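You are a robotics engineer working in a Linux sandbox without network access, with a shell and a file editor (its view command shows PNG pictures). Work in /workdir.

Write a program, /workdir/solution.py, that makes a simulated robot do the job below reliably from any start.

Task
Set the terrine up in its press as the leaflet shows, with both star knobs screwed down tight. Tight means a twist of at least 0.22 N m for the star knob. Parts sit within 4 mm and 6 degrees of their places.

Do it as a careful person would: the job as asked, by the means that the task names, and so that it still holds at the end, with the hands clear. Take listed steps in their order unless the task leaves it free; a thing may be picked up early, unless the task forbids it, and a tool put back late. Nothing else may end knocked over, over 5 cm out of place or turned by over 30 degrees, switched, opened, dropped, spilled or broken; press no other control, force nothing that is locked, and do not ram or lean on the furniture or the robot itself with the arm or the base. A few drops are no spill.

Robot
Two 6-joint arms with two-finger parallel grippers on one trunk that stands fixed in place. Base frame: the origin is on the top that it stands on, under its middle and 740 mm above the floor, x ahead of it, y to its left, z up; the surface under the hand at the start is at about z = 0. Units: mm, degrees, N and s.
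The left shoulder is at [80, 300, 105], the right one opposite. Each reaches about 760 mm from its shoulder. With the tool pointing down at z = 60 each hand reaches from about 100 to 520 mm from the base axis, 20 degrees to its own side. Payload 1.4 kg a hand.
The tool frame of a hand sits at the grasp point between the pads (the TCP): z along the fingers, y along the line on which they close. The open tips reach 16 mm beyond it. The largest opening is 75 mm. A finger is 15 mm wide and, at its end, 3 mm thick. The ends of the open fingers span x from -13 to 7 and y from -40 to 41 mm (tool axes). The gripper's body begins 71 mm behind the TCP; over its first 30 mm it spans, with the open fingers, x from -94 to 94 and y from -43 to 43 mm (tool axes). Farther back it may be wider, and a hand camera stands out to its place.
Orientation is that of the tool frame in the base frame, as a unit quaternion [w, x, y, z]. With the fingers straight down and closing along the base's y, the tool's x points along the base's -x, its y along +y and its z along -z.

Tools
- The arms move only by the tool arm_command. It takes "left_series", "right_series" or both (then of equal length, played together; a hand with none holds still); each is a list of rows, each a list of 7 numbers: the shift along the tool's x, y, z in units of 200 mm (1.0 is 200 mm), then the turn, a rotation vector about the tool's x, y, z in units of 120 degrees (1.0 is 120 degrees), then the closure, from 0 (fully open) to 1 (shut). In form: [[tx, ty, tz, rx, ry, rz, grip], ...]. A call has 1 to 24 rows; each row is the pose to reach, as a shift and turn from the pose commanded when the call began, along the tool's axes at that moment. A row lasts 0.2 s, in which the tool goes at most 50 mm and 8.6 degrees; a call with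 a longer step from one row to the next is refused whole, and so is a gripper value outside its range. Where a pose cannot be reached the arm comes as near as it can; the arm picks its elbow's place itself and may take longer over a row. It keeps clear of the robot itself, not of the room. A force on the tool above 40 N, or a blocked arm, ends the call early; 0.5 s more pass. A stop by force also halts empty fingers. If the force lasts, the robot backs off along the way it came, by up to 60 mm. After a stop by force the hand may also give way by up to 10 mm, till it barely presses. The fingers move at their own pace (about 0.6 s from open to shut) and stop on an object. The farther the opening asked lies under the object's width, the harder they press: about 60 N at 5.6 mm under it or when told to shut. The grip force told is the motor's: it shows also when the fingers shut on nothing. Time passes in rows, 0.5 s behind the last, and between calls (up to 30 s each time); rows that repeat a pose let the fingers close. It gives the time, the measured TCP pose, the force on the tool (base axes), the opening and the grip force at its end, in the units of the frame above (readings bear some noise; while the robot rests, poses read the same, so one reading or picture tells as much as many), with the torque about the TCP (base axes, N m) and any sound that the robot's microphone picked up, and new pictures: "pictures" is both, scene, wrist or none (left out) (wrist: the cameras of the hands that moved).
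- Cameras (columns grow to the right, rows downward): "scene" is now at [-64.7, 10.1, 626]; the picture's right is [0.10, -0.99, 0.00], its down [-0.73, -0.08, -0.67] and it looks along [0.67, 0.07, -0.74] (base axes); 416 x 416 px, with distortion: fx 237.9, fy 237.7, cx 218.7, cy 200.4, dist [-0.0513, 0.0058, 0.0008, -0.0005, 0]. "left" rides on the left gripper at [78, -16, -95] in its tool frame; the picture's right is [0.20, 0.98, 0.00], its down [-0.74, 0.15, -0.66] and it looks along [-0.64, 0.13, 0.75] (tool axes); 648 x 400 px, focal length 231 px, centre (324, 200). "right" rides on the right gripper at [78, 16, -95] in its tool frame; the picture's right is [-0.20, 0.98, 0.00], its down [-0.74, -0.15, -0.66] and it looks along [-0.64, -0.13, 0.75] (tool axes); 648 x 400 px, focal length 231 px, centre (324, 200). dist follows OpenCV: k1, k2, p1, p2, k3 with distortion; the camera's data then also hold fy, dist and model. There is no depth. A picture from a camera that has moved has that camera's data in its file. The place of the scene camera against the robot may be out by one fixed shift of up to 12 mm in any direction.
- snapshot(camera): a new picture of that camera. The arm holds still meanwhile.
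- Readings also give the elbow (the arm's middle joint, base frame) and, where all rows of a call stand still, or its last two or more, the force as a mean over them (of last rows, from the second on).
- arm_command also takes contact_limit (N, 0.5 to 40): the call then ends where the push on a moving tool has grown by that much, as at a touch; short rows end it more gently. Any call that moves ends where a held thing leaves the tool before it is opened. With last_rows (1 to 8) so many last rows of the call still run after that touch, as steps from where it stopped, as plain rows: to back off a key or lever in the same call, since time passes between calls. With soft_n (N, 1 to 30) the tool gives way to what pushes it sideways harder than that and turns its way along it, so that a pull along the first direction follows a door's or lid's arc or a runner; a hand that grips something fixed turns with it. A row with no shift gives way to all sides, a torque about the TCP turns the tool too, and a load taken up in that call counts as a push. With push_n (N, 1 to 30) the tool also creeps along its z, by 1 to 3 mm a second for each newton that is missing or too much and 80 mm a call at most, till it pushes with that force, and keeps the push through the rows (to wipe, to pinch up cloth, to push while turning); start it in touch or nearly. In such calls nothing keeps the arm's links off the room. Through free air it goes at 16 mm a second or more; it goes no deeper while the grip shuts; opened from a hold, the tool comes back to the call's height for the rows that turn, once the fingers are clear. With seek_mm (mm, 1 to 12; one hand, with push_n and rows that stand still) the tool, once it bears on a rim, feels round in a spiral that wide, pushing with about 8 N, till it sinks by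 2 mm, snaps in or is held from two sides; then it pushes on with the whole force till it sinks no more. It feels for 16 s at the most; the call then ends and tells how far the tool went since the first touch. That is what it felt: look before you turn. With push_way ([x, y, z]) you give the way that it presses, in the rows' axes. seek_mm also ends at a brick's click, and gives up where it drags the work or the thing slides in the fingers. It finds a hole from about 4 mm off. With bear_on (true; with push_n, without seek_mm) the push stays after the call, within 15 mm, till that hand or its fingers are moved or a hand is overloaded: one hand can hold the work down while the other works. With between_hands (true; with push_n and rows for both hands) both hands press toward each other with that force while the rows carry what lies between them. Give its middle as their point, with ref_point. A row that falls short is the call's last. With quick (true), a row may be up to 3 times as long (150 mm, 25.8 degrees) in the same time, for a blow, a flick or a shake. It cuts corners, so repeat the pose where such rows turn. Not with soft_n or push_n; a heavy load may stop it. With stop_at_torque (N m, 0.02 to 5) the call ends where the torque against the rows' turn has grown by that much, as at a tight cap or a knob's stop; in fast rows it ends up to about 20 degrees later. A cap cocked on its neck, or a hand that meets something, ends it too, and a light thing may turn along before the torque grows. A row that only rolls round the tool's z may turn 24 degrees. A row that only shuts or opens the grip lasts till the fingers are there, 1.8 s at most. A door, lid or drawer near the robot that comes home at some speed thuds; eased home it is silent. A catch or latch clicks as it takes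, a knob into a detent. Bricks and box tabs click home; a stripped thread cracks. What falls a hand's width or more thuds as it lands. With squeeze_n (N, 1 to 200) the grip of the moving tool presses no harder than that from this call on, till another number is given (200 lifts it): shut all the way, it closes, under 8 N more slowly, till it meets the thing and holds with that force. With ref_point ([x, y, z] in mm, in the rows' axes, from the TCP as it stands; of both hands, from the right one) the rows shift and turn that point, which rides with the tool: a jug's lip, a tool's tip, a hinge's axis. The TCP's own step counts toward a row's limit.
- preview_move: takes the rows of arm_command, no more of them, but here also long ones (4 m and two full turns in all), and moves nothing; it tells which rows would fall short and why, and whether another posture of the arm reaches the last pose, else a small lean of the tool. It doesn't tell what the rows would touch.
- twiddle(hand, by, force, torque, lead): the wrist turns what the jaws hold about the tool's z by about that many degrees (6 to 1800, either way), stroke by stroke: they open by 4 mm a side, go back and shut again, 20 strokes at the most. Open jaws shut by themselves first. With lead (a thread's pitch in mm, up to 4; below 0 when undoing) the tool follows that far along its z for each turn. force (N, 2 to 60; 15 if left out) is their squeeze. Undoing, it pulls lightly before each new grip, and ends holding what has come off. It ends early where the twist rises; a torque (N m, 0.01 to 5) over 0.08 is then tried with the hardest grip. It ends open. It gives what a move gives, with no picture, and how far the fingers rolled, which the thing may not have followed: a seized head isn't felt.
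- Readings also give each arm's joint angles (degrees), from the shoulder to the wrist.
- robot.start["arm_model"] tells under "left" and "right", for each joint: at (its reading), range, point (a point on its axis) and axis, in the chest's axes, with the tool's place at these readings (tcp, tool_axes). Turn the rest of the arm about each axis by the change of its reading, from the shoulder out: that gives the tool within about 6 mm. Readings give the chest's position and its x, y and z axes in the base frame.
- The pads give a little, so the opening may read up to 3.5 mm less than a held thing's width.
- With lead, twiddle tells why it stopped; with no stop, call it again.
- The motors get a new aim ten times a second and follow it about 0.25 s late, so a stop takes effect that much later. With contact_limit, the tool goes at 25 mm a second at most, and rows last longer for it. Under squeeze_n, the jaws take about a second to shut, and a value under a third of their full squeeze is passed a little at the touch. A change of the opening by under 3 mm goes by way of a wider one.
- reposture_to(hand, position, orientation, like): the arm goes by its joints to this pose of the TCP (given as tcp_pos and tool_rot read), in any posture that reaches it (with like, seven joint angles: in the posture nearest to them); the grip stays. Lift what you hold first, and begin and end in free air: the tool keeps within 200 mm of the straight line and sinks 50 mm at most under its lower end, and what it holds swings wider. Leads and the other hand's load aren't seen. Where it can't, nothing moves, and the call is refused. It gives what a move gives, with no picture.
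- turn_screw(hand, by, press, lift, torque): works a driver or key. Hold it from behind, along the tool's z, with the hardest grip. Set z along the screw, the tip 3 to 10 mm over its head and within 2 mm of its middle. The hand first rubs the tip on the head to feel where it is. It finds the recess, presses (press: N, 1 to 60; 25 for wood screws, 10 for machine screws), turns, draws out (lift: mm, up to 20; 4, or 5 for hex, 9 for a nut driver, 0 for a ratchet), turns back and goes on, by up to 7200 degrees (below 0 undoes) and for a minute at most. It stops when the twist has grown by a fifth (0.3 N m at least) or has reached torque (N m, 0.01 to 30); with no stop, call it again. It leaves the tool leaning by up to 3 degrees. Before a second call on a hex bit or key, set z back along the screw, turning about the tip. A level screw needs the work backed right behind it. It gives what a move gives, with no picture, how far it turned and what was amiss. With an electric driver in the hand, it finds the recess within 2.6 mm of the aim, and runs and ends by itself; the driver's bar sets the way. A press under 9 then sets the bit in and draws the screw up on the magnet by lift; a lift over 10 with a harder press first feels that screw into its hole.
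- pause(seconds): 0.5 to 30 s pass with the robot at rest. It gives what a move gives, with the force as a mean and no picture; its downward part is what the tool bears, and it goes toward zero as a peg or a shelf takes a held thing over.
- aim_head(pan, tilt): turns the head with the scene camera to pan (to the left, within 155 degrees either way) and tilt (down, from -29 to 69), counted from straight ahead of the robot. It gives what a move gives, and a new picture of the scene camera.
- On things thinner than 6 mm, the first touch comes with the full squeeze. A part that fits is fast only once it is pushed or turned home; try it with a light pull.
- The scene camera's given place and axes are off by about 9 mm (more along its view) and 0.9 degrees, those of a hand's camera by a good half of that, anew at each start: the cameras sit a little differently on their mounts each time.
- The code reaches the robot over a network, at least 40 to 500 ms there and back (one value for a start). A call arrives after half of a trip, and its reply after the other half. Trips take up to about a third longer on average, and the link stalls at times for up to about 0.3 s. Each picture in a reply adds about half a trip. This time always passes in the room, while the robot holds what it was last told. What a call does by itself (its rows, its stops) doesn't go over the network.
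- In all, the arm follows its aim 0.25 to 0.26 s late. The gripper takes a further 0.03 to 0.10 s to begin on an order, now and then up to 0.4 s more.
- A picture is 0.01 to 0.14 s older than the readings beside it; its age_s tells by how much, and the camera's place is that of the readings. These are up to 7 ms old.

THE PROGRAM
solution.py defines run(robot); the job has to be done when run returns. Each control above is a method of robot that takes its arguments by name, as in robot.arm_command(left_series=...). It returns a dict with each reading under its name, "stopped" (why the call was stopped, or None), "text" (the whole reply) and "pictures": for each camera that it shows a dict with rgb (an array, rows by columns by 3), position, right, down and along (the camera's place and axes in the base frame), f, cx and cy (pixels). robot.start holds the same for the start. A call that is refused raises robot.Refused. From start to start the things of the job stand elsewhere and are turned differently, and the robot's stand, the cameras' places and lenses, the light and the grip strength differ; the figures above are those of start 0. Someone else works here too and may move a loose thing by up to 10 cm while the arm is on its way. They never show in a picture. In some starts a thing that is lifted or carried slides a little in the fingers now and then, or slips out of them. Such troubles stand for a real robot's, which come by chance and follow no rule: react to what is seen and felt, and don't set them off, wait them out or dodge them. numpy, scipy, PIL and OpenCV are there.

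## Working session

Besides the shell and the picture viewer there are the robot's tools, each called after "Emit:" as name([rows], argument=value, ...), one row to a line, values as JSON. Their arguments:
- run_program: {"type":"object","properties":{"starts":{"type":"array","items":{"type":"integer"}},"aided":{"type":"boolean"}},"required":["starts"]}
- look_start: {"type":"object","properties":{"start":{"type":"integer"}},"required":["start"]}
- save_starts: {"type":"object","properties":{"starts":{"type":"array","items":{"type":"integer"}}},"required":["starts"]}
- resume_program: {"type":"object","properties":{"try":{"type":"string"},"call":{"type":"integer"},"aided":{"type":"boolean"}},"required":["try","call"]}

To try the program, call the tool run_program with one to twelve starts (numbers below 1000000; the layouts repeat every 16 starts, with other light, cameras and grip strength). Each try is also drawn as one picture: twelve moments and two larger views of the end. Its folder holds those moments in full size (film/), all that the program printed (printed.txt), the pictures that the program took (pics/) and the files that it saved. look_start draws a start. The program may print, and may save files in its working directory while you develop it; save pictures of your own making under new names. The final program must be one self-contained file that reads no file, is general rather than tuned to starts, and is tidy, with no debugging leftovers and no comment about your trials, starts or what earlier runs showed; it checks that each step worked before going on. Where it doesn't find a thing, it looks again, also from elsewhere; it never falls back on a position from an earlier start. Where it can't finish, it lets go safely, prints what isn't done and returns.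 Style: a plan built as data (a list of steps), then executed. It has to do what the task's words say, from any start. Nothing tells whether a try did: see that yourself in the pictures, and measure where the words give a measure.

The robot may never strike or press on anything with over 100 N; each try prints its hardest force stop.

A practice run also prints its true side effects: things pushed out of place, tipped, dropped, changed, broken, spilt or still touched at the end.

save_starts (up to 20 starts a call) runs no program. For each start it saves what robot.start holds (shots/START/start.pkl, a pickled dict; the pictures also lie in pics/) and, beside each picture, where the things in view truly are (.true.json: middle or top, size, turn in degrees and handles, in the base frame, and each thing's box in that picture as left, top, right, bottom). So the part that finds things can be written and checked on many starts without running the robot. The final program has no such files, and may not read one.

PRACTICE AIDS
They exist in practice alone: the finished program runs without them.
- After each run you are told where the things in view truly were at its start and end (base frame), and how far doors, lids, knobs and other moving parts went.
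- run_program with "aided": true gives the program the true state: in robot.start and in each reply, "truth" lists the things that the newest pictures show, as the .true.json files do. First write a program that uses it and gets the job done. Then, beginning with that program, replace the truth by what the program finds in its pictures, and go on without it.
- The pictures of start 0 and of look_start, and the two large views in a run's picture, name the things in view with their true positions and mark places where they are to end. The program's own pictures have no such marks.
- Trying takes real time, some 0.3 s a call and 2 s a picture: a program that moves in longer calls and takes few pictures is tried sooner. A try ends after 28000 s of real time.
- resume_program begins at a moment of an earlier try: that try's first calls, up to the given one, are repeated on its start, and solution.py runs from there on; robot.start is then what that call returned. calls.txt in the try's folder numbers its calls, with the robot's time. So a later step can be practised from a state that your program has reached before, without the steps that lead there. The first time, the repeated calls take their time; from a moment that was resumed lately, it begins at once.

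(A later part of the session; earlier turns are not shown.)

View /workdir/v/a.png

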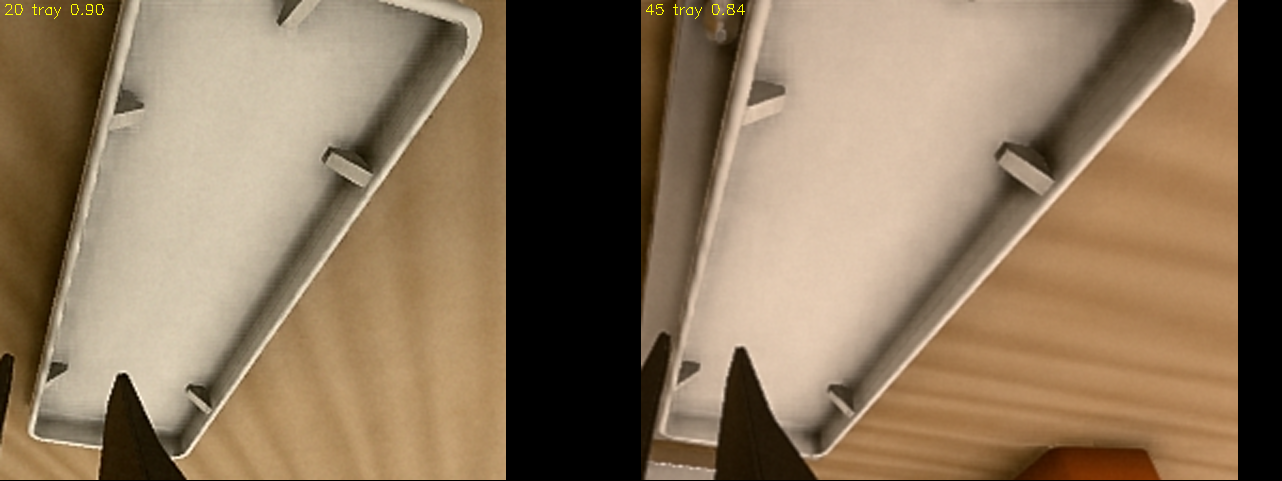

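```bash
cd /workdir && ls -la . src dev runs | head -100 && wc -l src/*.py && cat mk.sh
```

```text
.:
total 108
drwxr-xr-x 10 agent agent  4096 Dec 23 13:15 .
drwxr-xr-x 22 root  root   4096 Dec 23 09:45 ..
drwxr-xr-x  2 agent agent  4096 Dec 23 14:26 __pycache__
drwxr-xr-x  2 agent agent  4096 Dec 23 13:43 dev
-rwxr-xr-x  1 agent agent   187 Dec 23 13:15 mk.sh
drwxr-xr-x  2 agent agent  4096 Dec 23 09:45 pics
drwxr-xr-x 24 agent agent  4096 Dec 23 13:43 runs
drwxr-xr-x 18 agent agent  4096 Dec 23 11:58 shots
-rw-r--r--  1 agent agent 63258 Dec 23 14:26 solution.py
drwxr-xr-x  2 agent agent  4096 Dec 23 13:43 src
drwxr-xr-x  3 agent agent  4096 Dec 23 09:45 start0
drwxr-xr-x  2 agent agent  4096 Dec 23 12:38 v

dev:
total 4912
drwxr-xr-x  2 agent agent    4096 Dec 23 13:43 .
drwxr-xr-x 10 agent agent    4096 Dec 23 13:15 ..
-rw-r--r--  1 agent agent    2340 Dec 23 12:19 base.py
-rw-r--r--  1 agent agent  482124 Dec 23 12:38 c1.pkl
-rw-r--r--  1 agent agent    1147 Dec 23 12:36 c1.py
-rw-r--r--  1 agent agent    1428 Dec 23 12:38 c2.py
-rw-r--r--  1 agent agent 3790632 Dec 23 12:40 c3.pkl
-rw-r--r--  1 agent agent    1281 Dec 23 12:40 c3.py
-rw-r--r--  1 agent agent    2132 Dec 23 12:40 c4.py
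-rw-r--r--  1 agent agent    2338 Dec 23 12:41 c5.py
-rw-r--r--  1 agent agent   59224 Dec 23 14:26 core.py
-rw-r--r--  1 agent agent    3709 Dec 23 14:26 dims.py
-rw-r--r--  1 agent agent    2218 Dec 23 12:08 e1.py
-rw-r--r--  1 agent agent    1070 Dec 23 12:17 e2.py
-rw-r--r--  1 agent agent    2055 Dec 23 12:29 e3.py
-rw-r--r--  1 agent agent    1863 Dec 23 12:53 e4.py
-rw-r--r--  1 agent agent     302 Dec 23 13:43 ed.py
-rw-r--r--  1 agent agent    1130 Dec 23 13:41 fr.py
-rw-r--r--  1 agent agent    4123 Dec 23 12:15 g1.pkl
-rw-r--r--  1 agent agent    1390 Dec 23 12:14 g1.py
-rw-r--r--  1 agent agent    3962 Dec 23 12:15 g2.pkl
-rw-r--r--  1 agent agent    2292 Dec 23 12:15 g2.py
-rw-r--r--  1 agent agent    3923 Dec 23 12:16 g3.pkl
-rw-r--r--  1 agent agent    3432 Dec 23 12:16 g3.py
-rw-r--r--  1 agent agent    1135 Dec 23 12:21 g4.py
-rw-r--r--  1 agent agent    2994 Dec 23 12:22 g5.pkl
-rw-r--r--  1 agent agent    3641 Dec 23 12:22 g5.py
-rw-r--r--  1 agent agent     818 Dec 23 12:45 k1.py
-rw-r--r--  1 agent agent    1049 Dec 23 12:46 k2.py
-rw-r--r--  1 agent agent     435 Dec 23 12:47 k3.py
-rw-r--r--  1 agent agent    1335 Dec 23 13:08 k4.py
-rw-r--r--  1 agent agent     956 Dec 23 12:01 kin0.py
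-rw-r--r--  1 agent agent     917 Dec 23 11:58 lay.py
-rw-r--r--  1 agent agent  518629 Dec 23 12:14 mk0.pkl
-rw-r--r--  1 agent agent    3232 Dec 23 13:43 mock.py
-rw-r--r--  1 agent agent     656 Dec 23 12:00 mont.py
-rw-r--r--  1 agent agent    2170 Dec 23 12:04 mv0.py
-rw-r--r--  1 agent agent    2157 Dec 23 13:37 ov.py
-rw-r--r--  1 agent agent    2885 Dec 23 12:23 reach.py
-rw-r--r--  1 agent agent     659 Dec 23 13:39 st.py
-rw-r--r--  1 agent agent     584 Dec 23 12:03 t1.py
-rw-r--r--  1 agent agent     481 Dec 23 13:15 t2.py
-rw-r--r--  1 agent agent    8841 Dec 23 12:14 vis0.py

runs:
total 96
drwxr-xr-x 24 agent agent 4096 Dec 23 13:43 .
drwxr-xr-x 10 agent agent 4096 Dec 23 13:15 ..
drwxr-xr-x  4 agent agent 4096 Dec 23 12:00 002_start0
drwxr-xr-x  4 agent agent 4096 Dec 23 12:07 003_start0
drwxr-xr-x  4 agent agent 4096 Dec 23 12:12 004_start0
drwxr-xr-x  4 agent agent 4096 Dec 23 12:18 005_start0
drwxr-xr-x  4 agent agent 4096 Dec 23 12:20 006_start0
drwxr-xr-x  4 agent agent 4096 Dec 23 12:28 007_start11
drwxr-xr-x  4 agent agent 4096 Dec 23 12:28 007_start6
drwxr-xr-x  4 agent agent 4096 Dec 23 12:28 007_start9
drwxr-xr-x  4 agent agent 4096 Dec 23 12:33 008_start11
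drwxr-xr-x  4 agent agent 4096 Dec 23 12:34 008_start6
drwxr-xr-x  4 agent agent 4096 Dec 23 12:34 008_start7
drwxr-xr-x  4 agent agent 4096 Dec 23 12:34 008_start9
drwxr-xr-x  4 agent agent 4096 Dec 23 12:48 009_start2
drwxr-xr-x  4 agent agent 4096 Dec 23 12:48 009_start3
drwxr-xr-x  4 agent agent 4096 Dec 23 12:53 010_start2
drwxr-xr-x  4 agent agent 4096 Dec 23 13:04 011_start8
drwxr-xr-x  4 agent agent 4096 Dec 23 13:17 012_start8
drwxr-xr-x  4 agent agent 4096 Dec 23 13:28 013_start0
drwxr-xr-x  4 agent agent 4096 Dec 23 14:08 014_start0
drwxr-xr-x  4 agent agent 4096 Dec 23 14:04 014_start14
drwxr-xr-x  4 agent agent 4096 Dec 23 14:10 014_start2
drwxr-xr-x  4 agent agent 4096 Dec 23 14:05 014_start9

src:
total 88
drwxr-xr-x  2 agent agent  4096 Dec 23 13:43 .
drwxr-xr-x 10 agent agent  4096 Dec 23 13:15 ..
-rw-r--r--  1 agent agent  6816 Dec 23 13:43 a_geometry.py
-rw-r--r--  1 agent agent  8123 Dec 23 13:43 b_parts.py
-rw-r--r--  1 agent agent  9909 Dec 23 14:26 c_vision.py
-rw-r--r--  1 agent agent  8618 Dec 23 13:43 d_arm.py
-rw-r--r--  1 agent agent  3372 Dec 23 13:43 e_belief.py
-rw-r--r--  1 agent agent  5452 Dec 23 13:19 f_room.py
-rw-r--r--  1 agent agent 16934 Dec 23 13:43 g_job.py
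-rw-r--r--  1 agent agent  1211 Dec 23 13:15 y_test.py
  161 src/a_geometry.py
  150 src/b_parts.py
  173 src/c_vision.py
  173 src/d_arm.py
   76 src/e_belief.py
   92 src/f_room.py
  340 src/g_job.py
   20 src/y_test.py
   59 src/z_dev.py
 1244 total
#!/bin/bash
# mk.sh [extra files]: development build
cd /workdir/src; cat [a-h]_*.py z_dev.py "$@" > ../solution.py; cat [a-h]_*.py > ../dev/core.py; python3 -m py_compile ../solution.py
```

```bash
cd /workdir && cat src/a_*.py src/b_*.py
```

```text
"""Sets a terrine up in its press: tray, mould, plate, two blocks, bar and two star knobs.

The head camera finds the parts.  The hand cameras measure them against models of their edges, and a
Kalman filter turns these measurements into the places of the parts and the errors of the arms.
Lengths are in mm, angles in degrees, and poses are 4 x 4 matrices in the base frame.
"""
from collections import namedtuple

import cv2
import numpy as np
from scipy import ndimage
from scipy.spatial.transform import Rotation


class Trouble(Exception):
    """An action did not work out; the step may try again."""


# ---------------------------------------------------------------- geometry

X, Y, Z = 0, 1, 2
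norm = np.linalg.norm


def frame(rotation, place):
    pose = np.zeros(np.broadcast_shapes(np.shape(rotation)[:-2], np.shape(place)[:-1]) + (4, 4))
    pose[..., :3, :3], pose[..., :3, 3], pose[..., 3, 3] = rotation, place, 1
    return pose


def shift(x=0, y=0, z=0):
    return frame(np.eye(3), np.stack(np.broadcast_arrays(x, y, z), -1))


def turn(axis, angle):
    pose = np.tile(np.eye(4), np.shape(angle) + (1, 1))
    i, j = (axis + 1) % 3, (axis + 2) % 3
    pose[..., i, i] = pose[..., j, j] = np.cos(np.radians(angle))
    pose[..., j, i] = np.sin(np.radians(angle))
    pose[..., i, j] = -pose[..., j, i]
    return pose


def inv(pose):
    back = np.swapaxes(pose[..., :3, :3], -1, -2)
    return frame(back, -(back @ pose[..., :3, 3:])[..., 0])


def twist(six):
    """The pose that a shift and a rotation vector describe."""
    six = np.asarray(six, float)
    return frame(Rotation.from_rotvec(six[..., 3:], degrees=True).as_matrix(), six[..., :3])


def untwist(pose):
    return np.concatenate([pose[..., :3, 3], Rotation.from_matrix(pose[..., :3, :3]).as_rotvec(degrees=True)], -1)


def put(pose, points):
    return points @ np.swapaxes(pose[..., :3, :3], -1, -2) + pose[..., None, :3, 3]


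def yaw_of(pose):
    return np.degrees(np.arctan2(pose[1, 0], pose[0, 0]))


def tilt_of(pose):
    """How far the z axis of a pose leans from upright."""
    return np.degrees(np.arccos(np.clip(pose[..., 2, 2], -1, 1)))


def upright(pose, height):
    return shift(*pose[:2, 3], height) @ turn(Z, yaw_of(pose))


# ---------------------------------------------------------------- the arms' build

SIDES = {"left": 1, "right": -1}
LOWEST = np.array([-148, -88, 22, -88, 2, -118.0])
HIGHEST = np.array([148, 118, 175, 88, 178, 118.0])
UPPER_ARM, FOREARM, FOREARM_BEND = 264.0, np.hypot(245, 60), np.degrees(np.arctan2(60, 245))
DOWN = turn(Y, 180)
WRIST_TO_TOOL = DOWN @ shift(44, 0, 166.3)
PARKED = np.array([-138, 15, 72, 85, 90, 0.0])
READY = np.array([0, -5, 72, 85, 90, 0.0])
STIFFNESS = np.array([1.4, 1.4, 1.4, 0.17, 0.17, 0.17])  # N m per degree


def shoulder(side):
    return shift(60, 300 * side, 105)


def lens(side):
    """The hand camera's place in the tool frame, by design."""
    axes = [[0.2029 * side, -0.7386, -0.643], [0.9792, 0.1523 * side, 0.1336 * side], [0, -0.6567, 0.7541]]
    return frame(Rotation.from_matrix(axes).as_matrix(), [77.9, -16.1 * side, -95])


def links(side, q):
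    """The frames of forearm, wrist and tool at the joint angles q."""
    upper = shoulder(side) @ turn(Z, -side * q[..., 0]) @ shift(20) @ turn(Y, q[..., 1])
    forearm = upper @ shift(z=UPPER_ARM) @ turn(Y, q[..., 2] - 90)
    wrist = forearm @ shift(245, 0, 60) @ turn(Y, q[..., 3] - 90) @ shift(z=-74)
    return forearm, wrist, wrist @ turn(X, side * (q[..., 4] - 90)) @ turn(Z, side * q[..., 5]) @ WRIST_TO_TOOL


def forward(side, q):
    return links(side, q)[2]


def backward(side, tool):
    """The joint angles for a tool pose; out of reach, they break the joints' limits."""
    wrist = inv(shoulder(side)) @ tool @ inv(WRIST_TO_TOOL)
    swing = np.degrees(np.arctan2(wrist[..., 1, 3], wrist[..., 0, 3]))
    wrist = turn(Z, -swing) @ wrist
    pitch = np.arctan2(wrist[..., 0, 2], wrist[..., 2, 2])
    lean = np.degrees(np.arcsin(np.clip(-wrist[..., 1, 2], -1, 1)))
    roll = np.degrees(np.arctan2(wrist[..., 1, 0], wrist[..., 1, 1]))
    out, up = wrist[..., 0, 3] - 20 + 74 * np.sin(pitch), wrist[..., 2, 3] + 74 * np.cos(pitch)
    span = np.hypot(out, up)
    rise = np.arccos(np.clip((UPPER_ARM ** 2 + span ** 2 - FOREARM ** 2) / (2 * UPPER_ARM * span), -1, 1))
    bend = np.arccos(np.clip((span ** 2 - UPPER_ARM ** 2 - FOREARM ** 2) / (2 * UPPER_ARM * FOREARM), -1, 1))
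    lift, elbow = np.degrees(np.arctan2(out, up) - rise), np.degrees(bend) + FOREARM_BEND
    return np.stack([-side * swing, lift, elbow, np.degrees(pitch) + 180 - lift - elbow,
                     90 + side * lean, side * roll], -1)


def outreach(q):
    """How far the wrist is from the arm's upright axis."""
    out = 20 + UPPER_ARM * np.sin(np.radians(q[..., 1])) - 74 * np.sin(np.radians(q[..., 1:4].sum(-1) - 180))
    return out + FOREARM * np.sin(np.radians(q[..., 1] + q[..., 2] - FOREARM_BEND))


def leeway(side, q):
    """Degrees left to the nearest limit; a wrist close to the arm's own axis counts as one."""
    return np.minimum(np.minimum(q - LOWEST, HIGHEST - q).min(-1), (outreach(q) - 70) / 5)


def deadband(q):
    """How far friction keeps each joint behind its aim; the shoulder's grows with its burden."""
    return np.array([0.22, 0.1 + 0.0017 * outreach(q), 0.55, 0.5, 0.48, 0.4])


# Outlines of the left hand's shut fingers as its camera sees them; the right hand is their mirror image.
FINGER_OUTLINES = (
    (-1, [(-61.44, -3.62, -49.2), (-16.78, -0.47, 0.65), (-2.16, -0.04, 13.51), (6.47, -0.35, 15.39),
          (6.66, -2.75, 15.73), (7.05, -7.51, -12.07), (6.92, -25.25, -54.24), (6.75, -25.31, -62.06),
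          (-41.59, -24.98, -62.1)]),
    (1, [(5.3, 24.22, -68.56), (6.12, 23.55, -49.12), (6.78, 7.37, -11.61), (6.94, 2.64, 15.53),
         (5.63, 0.37, 16.02), (-6.98, -0.14, 12.63), (-50.03, 2.18, -36.74), (7.97, -35.47, -64.38),
         (-13.44, -35.88, -65.01)]))
FINGER_TIP = np.array([[7, 0, 16], [-2, 0, 15], [-8, 0, 11.5], [-17, 0, 0.5]])
FINGER_BALLS = np.array([
    (5, 1.5, 14, 2), (-1, 1.5, 13, 2), (-7, 2, 9, 2), (4, 2.5, 5, 3), (-5, 2.5, 1, 3), (-14, 2.5, -1, 3),
    (2, 4, -10, 5), (-11, 4, -11, 5), (-23, 4, -13, 5), (0, 7, -26, 8), (-17, 7, -27, 8), (-34, 6, -28, 7),
    (-3, 12, -46, 13), (-26, 12, -47, 13), (-50, 10, -49, 11), (-70, 10, -57, 11), (-86, 10, -64, 10)])
HAND_BALLS = np.array([(x, y, -83, 17) for x in (-82, -57, -32, -8) for y in (-31, 0, 31)]
                      + [(-44, 0, z, 33) for z in (-112, -140, -170)]
                      + [(90, -18, -111, 24), (58, -12, -116, 16), (30, -6, -121, 16), (2, 0, -126, 16)])
WRIST_BALLS = np.array([(0, 0, 0, 40), (0, 0, 74, 42), (68, 0, 0, 40), (40, 0, 50, 35)])
FOREARM_BALLS = np.array([(x, 0, 60, 38) for x in (50, 100, 150, 200)] + [(0, 0, 0, 50)])


# ---------------------------------------------------------------- models of the parts

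LIGHT, DARK, BLUE, ORANGE, METAL = range(5)  # what an edge has on its inner side
ALWAYS, FAR, NEAR = 0, -1, 1  # the side of a part on which an edge shows


def outline(a, b, r, x=0.0, step=2.5):
    """Points round a rounded rectangle of half sizes a, b, counter-clockwise and evenly spaced."""
    angles = np.radians(np.linspace(0, 90, 12) + np.arange(0, 360, 90)[:, None])
    centres = np.array([(1, 1), (-1, 1), (-1, -1), (1, -1)]) * (a - r, b - r) + (x, 0)
    loop = (centres[:, None] + r * np.stack([np.cos(angles), np.sin(angles)], -1)).reshape(-1, 2)
    loop = np.vstack([loop, loop[:1]])
    way = np.r_[0, np.cumsum(norm(np.diff(loop, axis=0), axis=1))]
    marks = np.linspace(0, way[-1], max(16, int(way[-1] / step)), endpoint=False)
    return np.stack([np.interp(marks, way, loop[:, 0]), np.interp(marks, way, loop[:, 1])], -1)


def circle(r, x=0.0):
    return outline(r, r, r, x, 2.0)


def prism(a, b, r, low, high, x=0.0, y=0.0):
    """An upright prism on a rounded rectangle."""
    return x, y, a, b, r, low, high


def walls(a, b, thick, high):
    return ([prism(a, thick / 2, 1, 0, high, y=s * (b - thick / 2)) for s in (-1, 1)]
            + [prism(thick / 2, b, 1, 0, high, x=s * (a - thick / 2)) for s in (-1, 1)])


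class Shape:
    """The solid prisms of a part and the edges that a camera sees of it.

    loops: (points, height, contrast, side), where reversed points bound a hole.
    rods: (x, y, radius, low, high, contrast), upright cylinders that show their two flanks.
    """

    def __init__(self, prisms, loops, rods=()):
        self.prisms, self.rods, self.top = np.array(prisms, float), rods, loops[0][:2]
        self.height = self.prisms[:, 6].max()
        self.half = (abs(self.prisms[:, :2]) + self.prisms[:, 2:4]).max(0)
        self.points = np.vstack([np.c_[xy, np.full(len(xy), z)] for xy, z, _, _ in loops])
        self.runs = np.vstack([np.c_[np.roll(xy, -1, 0) - np.roll(xy, 1, 0), np.zeros(len(xy))] / 2
                               for xy, *_ in loops])
        self.contrasts, self.sides = (np.concatenate([np.full(len(loop[0]), loop[k]) for loop in loops])
                                      for k in (2, 3))
        self.corners = np.array([(x + i * a * k, y + j * b * k, z) for x, y, a, b, r, *heights in prisms
                                 for k in [1 - 0.3 * r / max(a, b)]
                                 for i in (-1, 1) for j in (-1, 1) for z in heights])

    def edges(self, eye):
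        """Points on the edges seen from the eye, the stretch that each stands for, and their contrasts."""
        facing = np.sign((np.cross(self.runs, (0, 0, 1)) * (eye - self.points)).sum(1))
        shown = (self.sides == ALWAYS) | (self.sides == facing)
        found = [(self.points[shown], self.runs[shown], self.contrasts[shown])]
        for x, y, r, low, high, contrast in self.rods:
            count = int((high - low) / 2.5)
            heights = low + (high - low) * (np.arange(count) + 0.5) / count
            away = eye[:2] - (x, y)
            for s in (-1, 1):
                angle = np.arctan2(away[1], away[0]) + s * np.arccos(min(r / norm(away), 1))
                found.append((np.c_[np.tile((x + r * np.cos(angle), y + r * np.sin(angle)), (count, 1)), heights],
                              np.tile((0, 0, s * (high - low) / count), (count, 1)), np.full(count, contrast)))
        return [np.concatenate(column) for column in zip(*found)]

    def hides(self, eye, points, grow=None):
        """Which points lie behind the part; without grow, its own edges don't count as hidden."""
        x, y, a, b, r, low, high = self.prisms.T
        root = np.sqrt(0.5)
        axes = np.array([(1, 0, 0), (0, 1, 0), (root, root, 0), (root, -root, 0), (0, 0, 1)])
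        slant = (a + b - 2 * r) * root + r
        half = np.c_[a, b, slant, slant, (high - low) / 2] + (-0.7 - 0.09 * r[:, None] if grow is None else grow)
        middle = (np.c_[x, y, (low + high) / 2] - eye) @ axes.T
        pace = 1 / ((points - eye) @ axes.T + 1e-9)[:, None]
        enter, leave = middle * pace - half * abs(pace), middle * pace + half * abs(pace)
        return (np.maximum(enter.max(-1), 0) < np.minimum(leave.min(-1), 1)).any(1)

    def distance(self, points):
        x, y, a, b, r, low, high = self.prisms.T
        u, v = abs(points[..., :1] - x) - (a - r), abs(points[..., 1:2] - y) - (b - r)
        flat = np.hypot(np.maximum(u, 0), np.maximum(v, 0)) + np.minimum(np.maximum(u, v), 0) - r
        tall = abs(points[..., 2:] - (low + high) / 2) - (high - low) / 2
        return (np.hypot(np.maximum(flat, 0), np.maximum(tall, 0)) + np.minimum(np.maximum(flat, tall), 0)).min(-1)

    def balls(self):
        """Balls that fill the underside of the part, for when it is carried."""
        r = min(7, self.height / 2)
        spots = [np.linspace(r - half, half - r, 1 + int(np.ceil((half - r) / 10))) for half in self.half]
        return np.array([(x, y, r, r) for x in spots[0] for y in spots[1]])


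STUD_X, STUD_TOP, RING_X = 118.5, 133.5, 48.0
ENDS = (-1, 1)
PINS = [(i * 65.5, j * 48) for i in ENDS for j in ENDS] + [(i * 101, 0) for i in ENDS]
STAR = np.array([(19.5 + 2.5 * np.cos(5 * a)) * np.array([np.cos(a), np.sin(a)])
                 for a in np.radians(np.arange(0, 360, 6))])

SHAPES = {
    "press": Shape(
        [prism(135, 58, 1, 0, 10)] + [prism(7, 7, 7, 10, 110, s * STUD_X) for s in ENDS]
        + [prism(4, 4, 4, 110, STUD_TOP, s * STUD_X) for s in ENDS],
        [(outline(135, 57.85, 1), 10, METAL, ALWAYS)]
        + [(circle(r, s * STUD_X), z, METAL, FAR) for s in ENDS for r, z in ((6.9, 110), (3.8, STUD_TOP))],
        [(s * STUD_X, 0, r, low, high, METAL) for s in ENDS
         for r, low, high in ((6.9, 10, 110), (3.8, 110, STUD_TOP))]),
    "tray": Shape(
        [prism(95, 42.5, 8, 0, 3)] + walls(92, 42.5, 2.5, 20)[:2] + walls(95, 39.5, 2.5, 20)[2:],
        [(outline(95, 42.5, 8), 20, LIGHT, ALWAYS), (outline(92.5, 40, 5.5)[::-1], 20, LIGHT, ALWAYS)]),
    "mould": Shape(
        [prism(80, 28, 3, 0, 47)] + walls(79, 28, 3, 60)[:2] + walls(80, 27, 3, 60)[2:],
        [(outline(80, 28, 3), 60, ORANGE, FAR), (outline(77, 25, 1)[::-1], 60, ORANGE, FAR),
         (outline(80, 28, 3), 0, ORANGE, NEAR)],
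        [(i * 77, j * 25, 3, 0, 60, ORANGE) for i in ENDS for j in ENDS]),
    "plate": Shape(
        [prism(75.5, 23.5, 2, 0, 8.6), prism(18, 7, 1.5, 8, 36)] + [prism(17, 17, 17, 8, 16.5, s * RING_X) for s in ENDS],
        [(outline(75.5, 23.5, 2), 8.6, LIGHT, ALWAYS), (outline(17.8, 6.6, 1.5), 36, LIGHT, FAR)]
        + [(ring, 16.5, LIGHT, ALWAYS) for s in ENDS for ring in (circle(17.3, s * RING_X), circle(13.6, s * RING_X)[::-1])]),
    "block": Shape(
        [prism(12.5, 12.5, 12.5, 0, 40)],
        [(circle(12.3), 40, DARK, FAR), (circle(11.8), 0, DARK, NEAR)], [(0, 0, 12, 0, 37, DARK)]),
    "bar": Shape(
        [prism(133, 14, 4, 0, 12)],
        [(outline(133, 14, 4), 12, METAL, ALWAYS)] + [(circle(5, s * STUD_X)[::-1], 12, METAL, ALWAYS) for s in ENDS]),
    "knob": Shape(
        [prism(18, 18, 18, 10, 24), prism(9.5, 9.5, 9.5, 0, 10)],
        [(STAR, 24, DARK, FAR), (STAR, 10, DARK, NEAR), (circle(4.3)[::-1], 24, LIGHT, ALWAYS)]),
}


class Fingers:
    """The silhouette of a hand's fingers, to be fitted like a Shape."""

    def __init__(self, side, width):
        points, runs = [], []
        for finger, corners in FINGER_OUTLINES:
            corners = (np.array(corners) + (0, finger * width / 2, 0)) * (1, side, 1)
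            for start, end in zip(corners, corners[1:]):
                shares = np.linspace(0.15, 0.85, 2 + int(norm(end - start) / 3))[:, None]
                points.append(start + (end - start) * shares)
                runs.append(np.tile(side * (end - start) / len(shares), (len(shares), 1)))
        self.points, self.runs = np.vstack(points), np.vstack(runs)

    def edges(self, eye):
        return self.points, self.runs, np.full(len(self.points), DARK)

    def hides(self, eye, points):
        return np.zeros(len(points), bool)
```

```bash
cd /workdir && cat src/c_*.py src/d_*.py
```

```text
# ---------------------------------------------------------------- pictures

RANDOM = np.random.default_rng(0)
# How each contrast mixes red, green and blue, in pictures scaled so that the table's wood is (1, 1, 1).
MIXES = np.array([(0, 0, 0.7), (-0.55, -0.45, 0), (-0.5, 0, 0.5), (1.6, -1.6, 0), (0.33, 0.33, 0.33)], np.float32)
FAINT = 0.035  # the slope per pixel at which an edge counts half
SWELL = 0.5  # pixels by which a picture may show things too large or small
Fit = namedtuple("Fit", "offset information support length")


def wood_colour(rgb):
    """The commonest warm colour of a picture."""
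    image = cv2.GaussianBlur(rgb.astype(np.float32), (0, 0), 1) + 4
    red, yellow = np.log(image[..., 0] / image[..., 1]), np.log(image[..., 1] / image[..., 2])
    warm = (red + yellow > 0.33) & (red + yellow < 1.2) & (image[..., 0] > 70) & (red > 0) & (yellow > 0)
    counts, marks, _ = np.histogram2d(red[warm], yellow[warm], 60, [[0, 0.9], [0, 0.9]])
    i, j = np.unravel_index(cv2.GaussianBlur(counts, (0, 0), 1.5).argmax(), counts.shape)
    return np.median(image[warm & (abs(red - marks[i]) < 0.07) & (abs(yellow - marks[j]) < 0.12)], 0)


def pick(image, pixels):
    pixels = pixels.astype(np.float32)
    return cv2.remap(image, pixels[..., 0], pixels[..., 1], cv2.INTER_LINEAR, borderMode=cv2.BORDER_REPLICATE)


class Picture:
    """One camera picture, with its colours taken against the table's wood."""

    def __init__(self, data, wood):
        self.data, self.size = data, np.array(data["rgb"].shape[1::-1])
        axes = np.array([data["right"], data["down"], data["along"]], float).T
        self.pose = frame(Rotation.from_matrix(axes).as_matrix(), data["position"])
        self.image = cv2.GaussianBlur((data["rgb"] / wood).astype(np.float32), (0, 0), 0.6)
        self.covered = np.zeros(self.image.shape[:2], np.uint8)
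        self.fields = {}

    def project(self, points):
        """Pixels of points given in the camera's frame."""
        data, depth = self.data, np.maximum(points[..., 2], 5)
        x, y = np.clip(points[..., 0] / depth, -2, 2), np.clip(points[..., 1] / depth, -2, 2)
        if data.get("dist") is not None:
            k1, k2, p1, p2, k3 = data["dist"][:5]
            r = x * x + y * y
            swell = 1 + r * (k1 + r * (k2 + r * k3))
            x, y = (x * swell + 2 * p1 * x * y + p2 * (r + 2 * x * x),
                    y * swell + 2 * p2 * x * y + p1 * (r + 2 * y * y))
        return np.stack([data["f"] * x + data["cx"], data.get("fy", data["f"]) * y + data["cy"]], -1) - 0.5

    def index(self, pixels):
        pixels = np.clip(pixels + 0.5, 0, self.size - 1).astype(int)
        return pixels[..., 1], pixels[..., 0]

    def shows(self, pixels):
        return ((pixels > 2) & (pixels < self.size - 3)).all(-1) & (self.covered[self.index(pixels)] == 0)

    def cover(self, points, margin):
        """Takes the hull of some points out of the picture."""
        hull = cv2.convexHull(self.project(points).round().astype(np.int32))
        cv2.fillConvexPoly(self.covered, hull, 1)
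        cv2.polylines(self.covered, [hull], True, 1, 2 * margin)

    def field(self, contrast, blur):
        """Blurred directions of one contrast's edges, as complex numbers; for metal the angle is doubled."""
        if (contrast, blur) not in self.fields:
            level = cv2.GaussianBlur(self.image.mean(2), (0, 0), 2) + 0.2
            slopes = []
            for mix in MIXES[[METAL, BLUE] if contrast == METAL else [contrast]]:
                mixed = self.image @ mix
                slopes.append((cv2.Sobel(mixed, -1, 1, 0) + 1j * cv2.Sobel(mixed, -1, 0, 1)) / (-8 * level))
            power = sum(abs(slope) ** 2 for slope in slopes)
            field = sum(slope ** 2 for slope in slopes) if contrast == METAL else slopes[0] * np.sqrt(power)
            field = field / (power + (1.5 * FAINT) ** 2) * (self.covered == 0)
            self.fields[contrast, blur] = (cv2.GaussianBlur(field.real, (0, 0), blur)
                                           + 1j * cv2.GaussianBlur(field.imag, (0, 0), blur))
        return self.fields[contrast, blur]

    def edges_near(self, pixels, outward, contrasts, reach):
        """For each model point: how far out the likeliest edge lies, and how clear it is."""
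        steps = np.arange(-reach - 1, reach + 1.1, 0.5)
        line = pixels[:, None] + outward[:, None] * steps[:, None]
        along = (outward[:, ::-1] * (1, -1))[:, None]
        colours = sum(pick(self.image, line + k * along) for k in (-1, 0, 1)) / 3
        drop = (colours[:, :-2] - colours[:, 2:]) / (colours.mean((1, 2), keepdims=True) + 0.2)
        slope = np.where((contrasts == METAL)[:, None], np.hypot(drop @ MIXES[METAL], drop @ MIXES[BLUE]),
                         np.maximum((drop * MIXES[contrasts][:, None]).sum(2), 0))
        before, here, after = slope[:, :-2], slope[:, 1:-1], slope[:, 2:]
        places = steps[2:-2] + np.clip((before - after) / np.minimum(before - 2 * here + after, -1e-9) / 4, -0.3, 0.3)
        clear = (here >= before) * (here > after) * here ** 2 / (here ** 2 + FAINT ** 2)
        clear = clear * np.minimum(here / 0.15, 1) ** 0.3 * np.exp(-(places / (0.4 * reach)) ** 2 / 2)
        best = np.arange(len(pixels)), clear.argmax(1)
        return places[best], clear[best]


class Sighting:
    """Fits a shape to one picture.  seen is its expected pose before the camera and spread the covariance
    of that pose in its own axes; others lists the (shape, pose before the camera) that may hide it."""

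    def __init__(self, picture, shape, seen, spread, others=()):
        self.picture, self.shape, self.seen, self.spread, self.others = picture, shape, seen, spread, others

    def visible(self, offset):
        """The edge points in view: their places, pixels, outward normals, lengths in pixels and contrasts."""
        pose = self.seen @ twist(offset)
        eye = inv(pose)[:3, 3]
        points, runs, contrasts = self.shape.edges(eye)
        before = put(pose, points)
        pixels = self.picture.project(before)
        keep = (before[:, 2] > 30) & self.picture.shows(pixels)
        beyond = eye + (points - eye) * np.where(contrasts == DARK, 2, 1)[:, None]
        keep[keep] = ~self.shape.hides(eye, beyond[keep])
        for shape, other in self.others:
            keep[keep] = ~shape.hides(inv(other)[:3, 3], put(inv(other), before[keep]), 0.8)
        points, pixels = points[keep], pixels[keep]
        along = self.picture.project(put(pose, points + runs[keep] / 10)) - pixels
        lengths = norm(along, axis=1) + 1e-9
        return points, pixels, along[:, ::-1] * (-1, 1) / lengths[:, None], lengths * 10, contrasts[keep]

    def guesses(self):
        """Offsets to start from: where the pose is uncertain, the best of many random ones."""
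        points, pixels, outward, lengths, contrasts = self.visible(np.zeros(6))
        if len(points) < 8:
            return [], 0
        few = slice(None, None, 1 + len(points) // 120)
        points, pixels, normals, contrasts = points[few], pixels[few], outward[few] @ (1, 1j), contrasts[few]
        root = np.linalg.cholesky(self.spread)

        def project(offsets):
            return self.picture.project(put(self.seen @ twist(offsets), points))

        stray = np.sqrt(((project(root.T) - pixels) ** 2).sum(0).mean())
        best, scale = np.zeros((1, 6)), 1.3
        while stray * scale > 1.2:
            blur = float(np.clip(round(stray * scale / 4), 1, 5))
            count = int(np.clip(400 * stray * scale, 1000, 6000))
            draws = best[RANDOM.integers(len(best), size=count)] + RANDOM.normal(size=(count, 6)) * scale
            rows, columns = self.picture.index(project(draws @ root.T))
            score = np.zeros(count)
            for contrast in set(contrasts):
                some = contrasts == contrast
                wanted = np.conj(normals[some] ** (2 if contrast == METAL else 1))
                found = self.picture.field(contrast, blur)[rows[:, some], columns[:, some]]
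                score += np.maximum((found * wanted).real, 0) @ lengths[few][some]
            score *= np.exp(-0.006 * (draws ** 2).sum(1))
            best, scale = draws[np.argsort(-score)[:25]], scale / 3.5
        starts = []
        for offset in np.r_[best @ root.T]:
            if len(starts) < 3 and all(abs(project(offset) - project(start)).max() > 2 for start in starts):
                starts.append(offset)
        return starts + [np.zeros(6)] * bool(1 < stray < 6), stray

    def refine(self, offset):
        """Moves the shape onto the edges nearby.  These may all seem a little swollen or shrunk."""
        prior, state = np.diag(np.full(7, 1 / SWELL ** 2)), np.r_[offset, 0]
        prior[:6, :6] = np.linalg.inv(self.spread)
        for reach in (5, 4, 3, 2.5, 2, 2):
            points, pixels, outward, lengths, contrasts = self.visible(state[:6])
            if len(points) < 8:
                return None
            misses, clear = self.picture.edges_near(pixels + outward * state[6], outward, contrasts, reach)
            nudged = self.picture.project(put(self.seen @ twist(state[:6] + np.eye(6) * 0.01), points))
            slopes = np.vstack([((nudged - pixels) * outward).sum(2) / 0.01, np.ones(len(points))])
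            weighted = slopes * (clear * lengths / 4)
            known = weighted @ slopes.T
            state = state + np.linalg.solve(known + prior, weighted @ misses - prior @ state)
        information = known[:6, :6] - np.outer(known[6, :6], known[6, :6]) / (known + prior)[6, 6]
        return Fit(state[:6], information, clear @ lengths / lengths.sum(), lengths.sum())

    def fit(self):
        fits = [fit for fit in map(self.refine, self.guesses()[0]) if fit]
        prior = np.linalg.inv(self.spread)
        return max(fits, key=lambda fit: fit.support - 0.004 * fit.offset @ prior @ fit.offset, default=None)


# ---------------------------------------------------------------- the robot

WIDEST = 75.0
# An arm's errors: the joints' zero points, their passing wobble, the camera's mount and the arm's foot.
ZEROS, WOBBLE, MOUNT, FOOT = slice(0, 6), slice(6, 12), slice(12, 18), slice(18, 24)
WOBBLE_SIZE = np.array([0.15, 0.13, 0.16, 0.22, 0.16, 0.16])
ARM_ERROR_SIZE = np.r_[1, 1, 1.2, 2.4, 2.2, 2.2, WOBBLE_SIZE, 4, 4, 4, 0.4, 0.4, 0.4, 3, 3, 2, 0.3, 0.3, 0.01]
HEAD_ERROR_SIZE = np.array([6, 6, 9, 0.7, 0.7, 0.7])


class Head:
    """The scene camera."""

    def __init__(self, robot, belief):
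        self.robot, self.errors = robot, np.zeros(6)
        self.slot = belief.enlist(self, HEAD_ERROR_SIZE)
        self.wood = wood_colour(robot.start["pictures"]["scene"]["rgb"])

    def correct(self, change):
        self.errors += change

    def camera(self, picture, change=0):
        return picture.pose @ twist(self.errors + change)

    def snap(self, pan, tilt):
        return Picture(self.robot.aim_head(pan=pan, tilt=tilt)["pictures"]["scene"], self.wood)


class Arm:
    """One arm: where it truly is, and moves that make up for its joints' friction and sag."""

    def __init__(self, robot, belief, name):
        self.robot, self.belief, self.name, self.side = robot, belief, name, SIDES[name]
        self.errors = np.r_[np.zeros(21), 0.4 * self.side, -0.6, 0]
        self.slot = belief.enlist(self, ARM_ERROR_SIZE)
        self.wood = wood_colour(robot.start["pictures"][name]["rgb"])
        self.load, self.opening, self.q = None, WIDEST, None
        self.read(robot.start)
        self.aim = self.q

    def correct(self, change):
        self.errors += change

    def foot(self, errors):
        return shoulder(self.side) @ twist(errors[..., FOOT]) @ inv(shoulder(self.side))

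    def links(self, q, change=0):
        errors = self.errors + change
        foot = self.foot(errors)
        return [foot @ link for link in links(self.side, q + errors[..., ZEROS] + errors[..., WOBBLE])]

    def tool(self, q=None, change=0):
        """The true pose of the tool when the joints read q."""
        return self.links(self.q if q is None else q, change)[2]

    def solve(self, tool):
        """What the joints read when the tool truly has this pose."""
        return backward(self.side, inv(self.foot(self.errors)) @ tool) - self.errors[ZEROS] - self.errors[WOBBLE]

    def lens(self, change=0):
        return lens(self.side) @ twist((self.errors + change)[..., MOUNT])

    def camera(self, picture, change=0):
        return self.tool(backward(self.side, picture.pose @ inv(lens(self.side))), change) @ self.lens(change)

    def balls(self, q, opening, load=None):
        """Balls round the arm, hand and load.  Those that are placed finely count as 4 mm smaller."""
        forearm, wrist, tool = self.links(q)
        fingers = [(FINGER_BALLS + (0, opening / 2, 0, -4)) * (1, s, 1, 1) for s in ENDS]
        groups = [(tool, np.vstack(fingers + [HAND_BALLS * (1, self.side, 1, 1)])),
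                  (wrist, WRIST_BALLS), (forearm, FOREARM_BALLS)]
        if load:
            groups.append((tool @ load.pose, load.shape.balls() - (0, 0, 0, 4)))
        return (np.concatenate([put(pose, balls[:, :3]) for pose, balls in groups], -2),
                np.concatenate([balls[:, 3] for _, balls in groups]))

    def sag(self, q):
        """How far the load's weight bends each joint."""
        if not self.load:
            return np.zeros(6)
        middle = self.load.pose @ shift(z=self.load.shape.height / 2)
        heights = (forward(self.side, q + np.vstack([np.eye(6), np.zeros(6)]) * 0.01) @ middle)[:, 2, 3]
        return self.load.part.weight * (heights[:6] - heights[6]) / np.radians(10) / STIFFNESS

    def read(self, reply):
        joints = np.array(reply[self.name + "_joint angles"])[[0, 1, 3, 4, 5, 6]]
        told = Rotation.from_quat(np.roll(reply[self.name + "_tool_rot"], -1))
        rotation = Rotation.concatenate([told, Rotation.from_matrix(forward(self.side, joints)[:3, :3])]).mean()
        q = backward(self.side, frame(rotation.as_matrix(), reply[self.name + "_tcp_pos"]))
        if self.q is not None:
            way = abs(q - self.q).max()
            keep = np.exp(-way / 25 - min(way, 0.5) / 4)
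            self.errors[WOBBLE] *= keep
            self.belief.fade(self.slot[WOBBLE], keep, WOBBLE_SIZE)
        self.q, self.width, self.reply = q, reply[self.name + "_gripper_width"], reply

    def command(self, aims, **options):
        """Plays the joint angles as rows."""
        for first in range(0, len(aims), 24):
            some = np.array(aims[first:first + 24])
            rows = untwist(inv(forward(self.side, self.aim)) @ forward(self.side, some)) / np.repeat([200, 120], 3)
            rows = np.c_[rows, np.full(len(rows), 1 - self.opening / WIDEST)].tolist()
            try:
                reply = self.robot.arm_command(**{self.name + "_series": rows}, **options)
            except self.robot.Refused as refusal:
                raise Trouble(f"the {self.name} arm refused a move: {refusal}") from None
            self.read(reply)
            self.aim = some[-1]
            if reply["stopped"] or "out of reach" in reply["text"]:
                self.aim = self.q + self.sag(self.q)
                raise Trouble(f"the {self.name} arm stopped: {reply['stopped'] or 'out of reach'}")

    def follow(self, path, pace, steady=False, **options):
        """Goes through joint angles, at most pace mm a row, with each joint's aim ahead by its deadband.

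        With steady, what the joints lag beyond their deadband now is made up for as well.
        """
        gap = self.aim - self.q - self.sag(self.q)
        lead = np.clip(gap, -deadband(self.q), deadband(self.q))
        bias, q, aims = (gap - lead) * steady, self.q, [self.aim]
        for goal, most in zip(path, np.broadcast_to(pace, len(path))):
            lead = np.clip(lead + 5 * (goal - q), -deadband(goal), deadband(goal))
            aim = np.clip(goal + lead + bias + self.sag(goal), LOWEST - (1, 1, 5, 1, 1, 1), HIGHEST + 1)
            poses = forward(self.side, np.linspace(aims[-1], aim, 9))
            steps = 8 * untwist(inv(poses[:-1]) @ poses[1:])
            count = max(norm(steps[:, :3], axis=1).max() / most, norm(steps[:, 3:], axis=1).max() / min(8, 2 + most / 4),
                        abs(aim - aims[-1]).max() / 12)
            aims += list(np.linspace(aims[-1], aim, int(count) + 2)[1:])
            q = goal
        self.command(aims[1:-1] + [aims[-1] + (aims[-2] - aims[-1]) * rest for rest in (0.45, 0.15, 0.03, 0)], **options)

    def line(self, goal, pace):
        """Joint angles along the straight line to a true pose."""
        start = self.tool()
        way = untwist(inv(start) @ goal)
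        count = 1 + int(max(norm(way[:3]) / pace, norm(way[3:]) / 5))
        path = self.solve(start @ twist(np.outer(np.arange(1, count + 1) / count, way)))
        if leeway(self.side, path).min() < -3:
            raise Trouble(f"the {self.name} arm cannot reach that far")
        return path

    def glide(self, goal, pace=10, steady=False):
        self.follow(self.line(goal, pace), pace * 2, steady)

    def settle(self, goal, within=0.8, tries=4):
        """Goes to a true pose in free air and closes in on it."""
        for attempt in range(tries):
            miss = self.tool()[:3, 3] - goal[:3, 3]
            if norm(miss * (1, 1, 0.35)) < within and norm(untwist(inv(goal) @ self.tool())[3:]) < 0.7 * within:
                return
            self.glide(goal, steady=attempt > 0)

    def grip(self, opening, **options):
        self.opening = opening
        self.command([self.aim] * 2, **options)

    def relax(self):
        """Stops pushing on whatever the hand touches."""
        self.command(list(np.linspace(self.aim, self.q, 4)[1:]))

    def snap(self):
        picture = Picture(self.robot.snapshot(camera=self.name)["pictures"][self.name], self.wood)
        back = inv(self.lens())
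        for finger in ENDS:
            tip = np.array([(7, 0, 16), (7, 3, 16), (-2, 0, 15), (-8, 0, 12), (-18, 0, 0), (7, 7.5, -12), (-30, 7, -14)])
            root = np.array([(7, 0, -12), (7, 7.5, -12), (-30, 0, -14), (7, 0, -70), (7, 26, -54), (7, 26, -70),
                             (-62, 0, -50), (-94, 0, -62), (-94, 26, -70)])
            for corners in (tip, root):
                picture.cover(put(back, (corners + (0, self.width / 2, 0)) * (1, finger, 1)), 3)
        picture.cover(put(back, np.array([(x, y, z) for x in (-94, 8) for y in (-48, 48) for z in (-64, -95)])), 3)
        return picture
```

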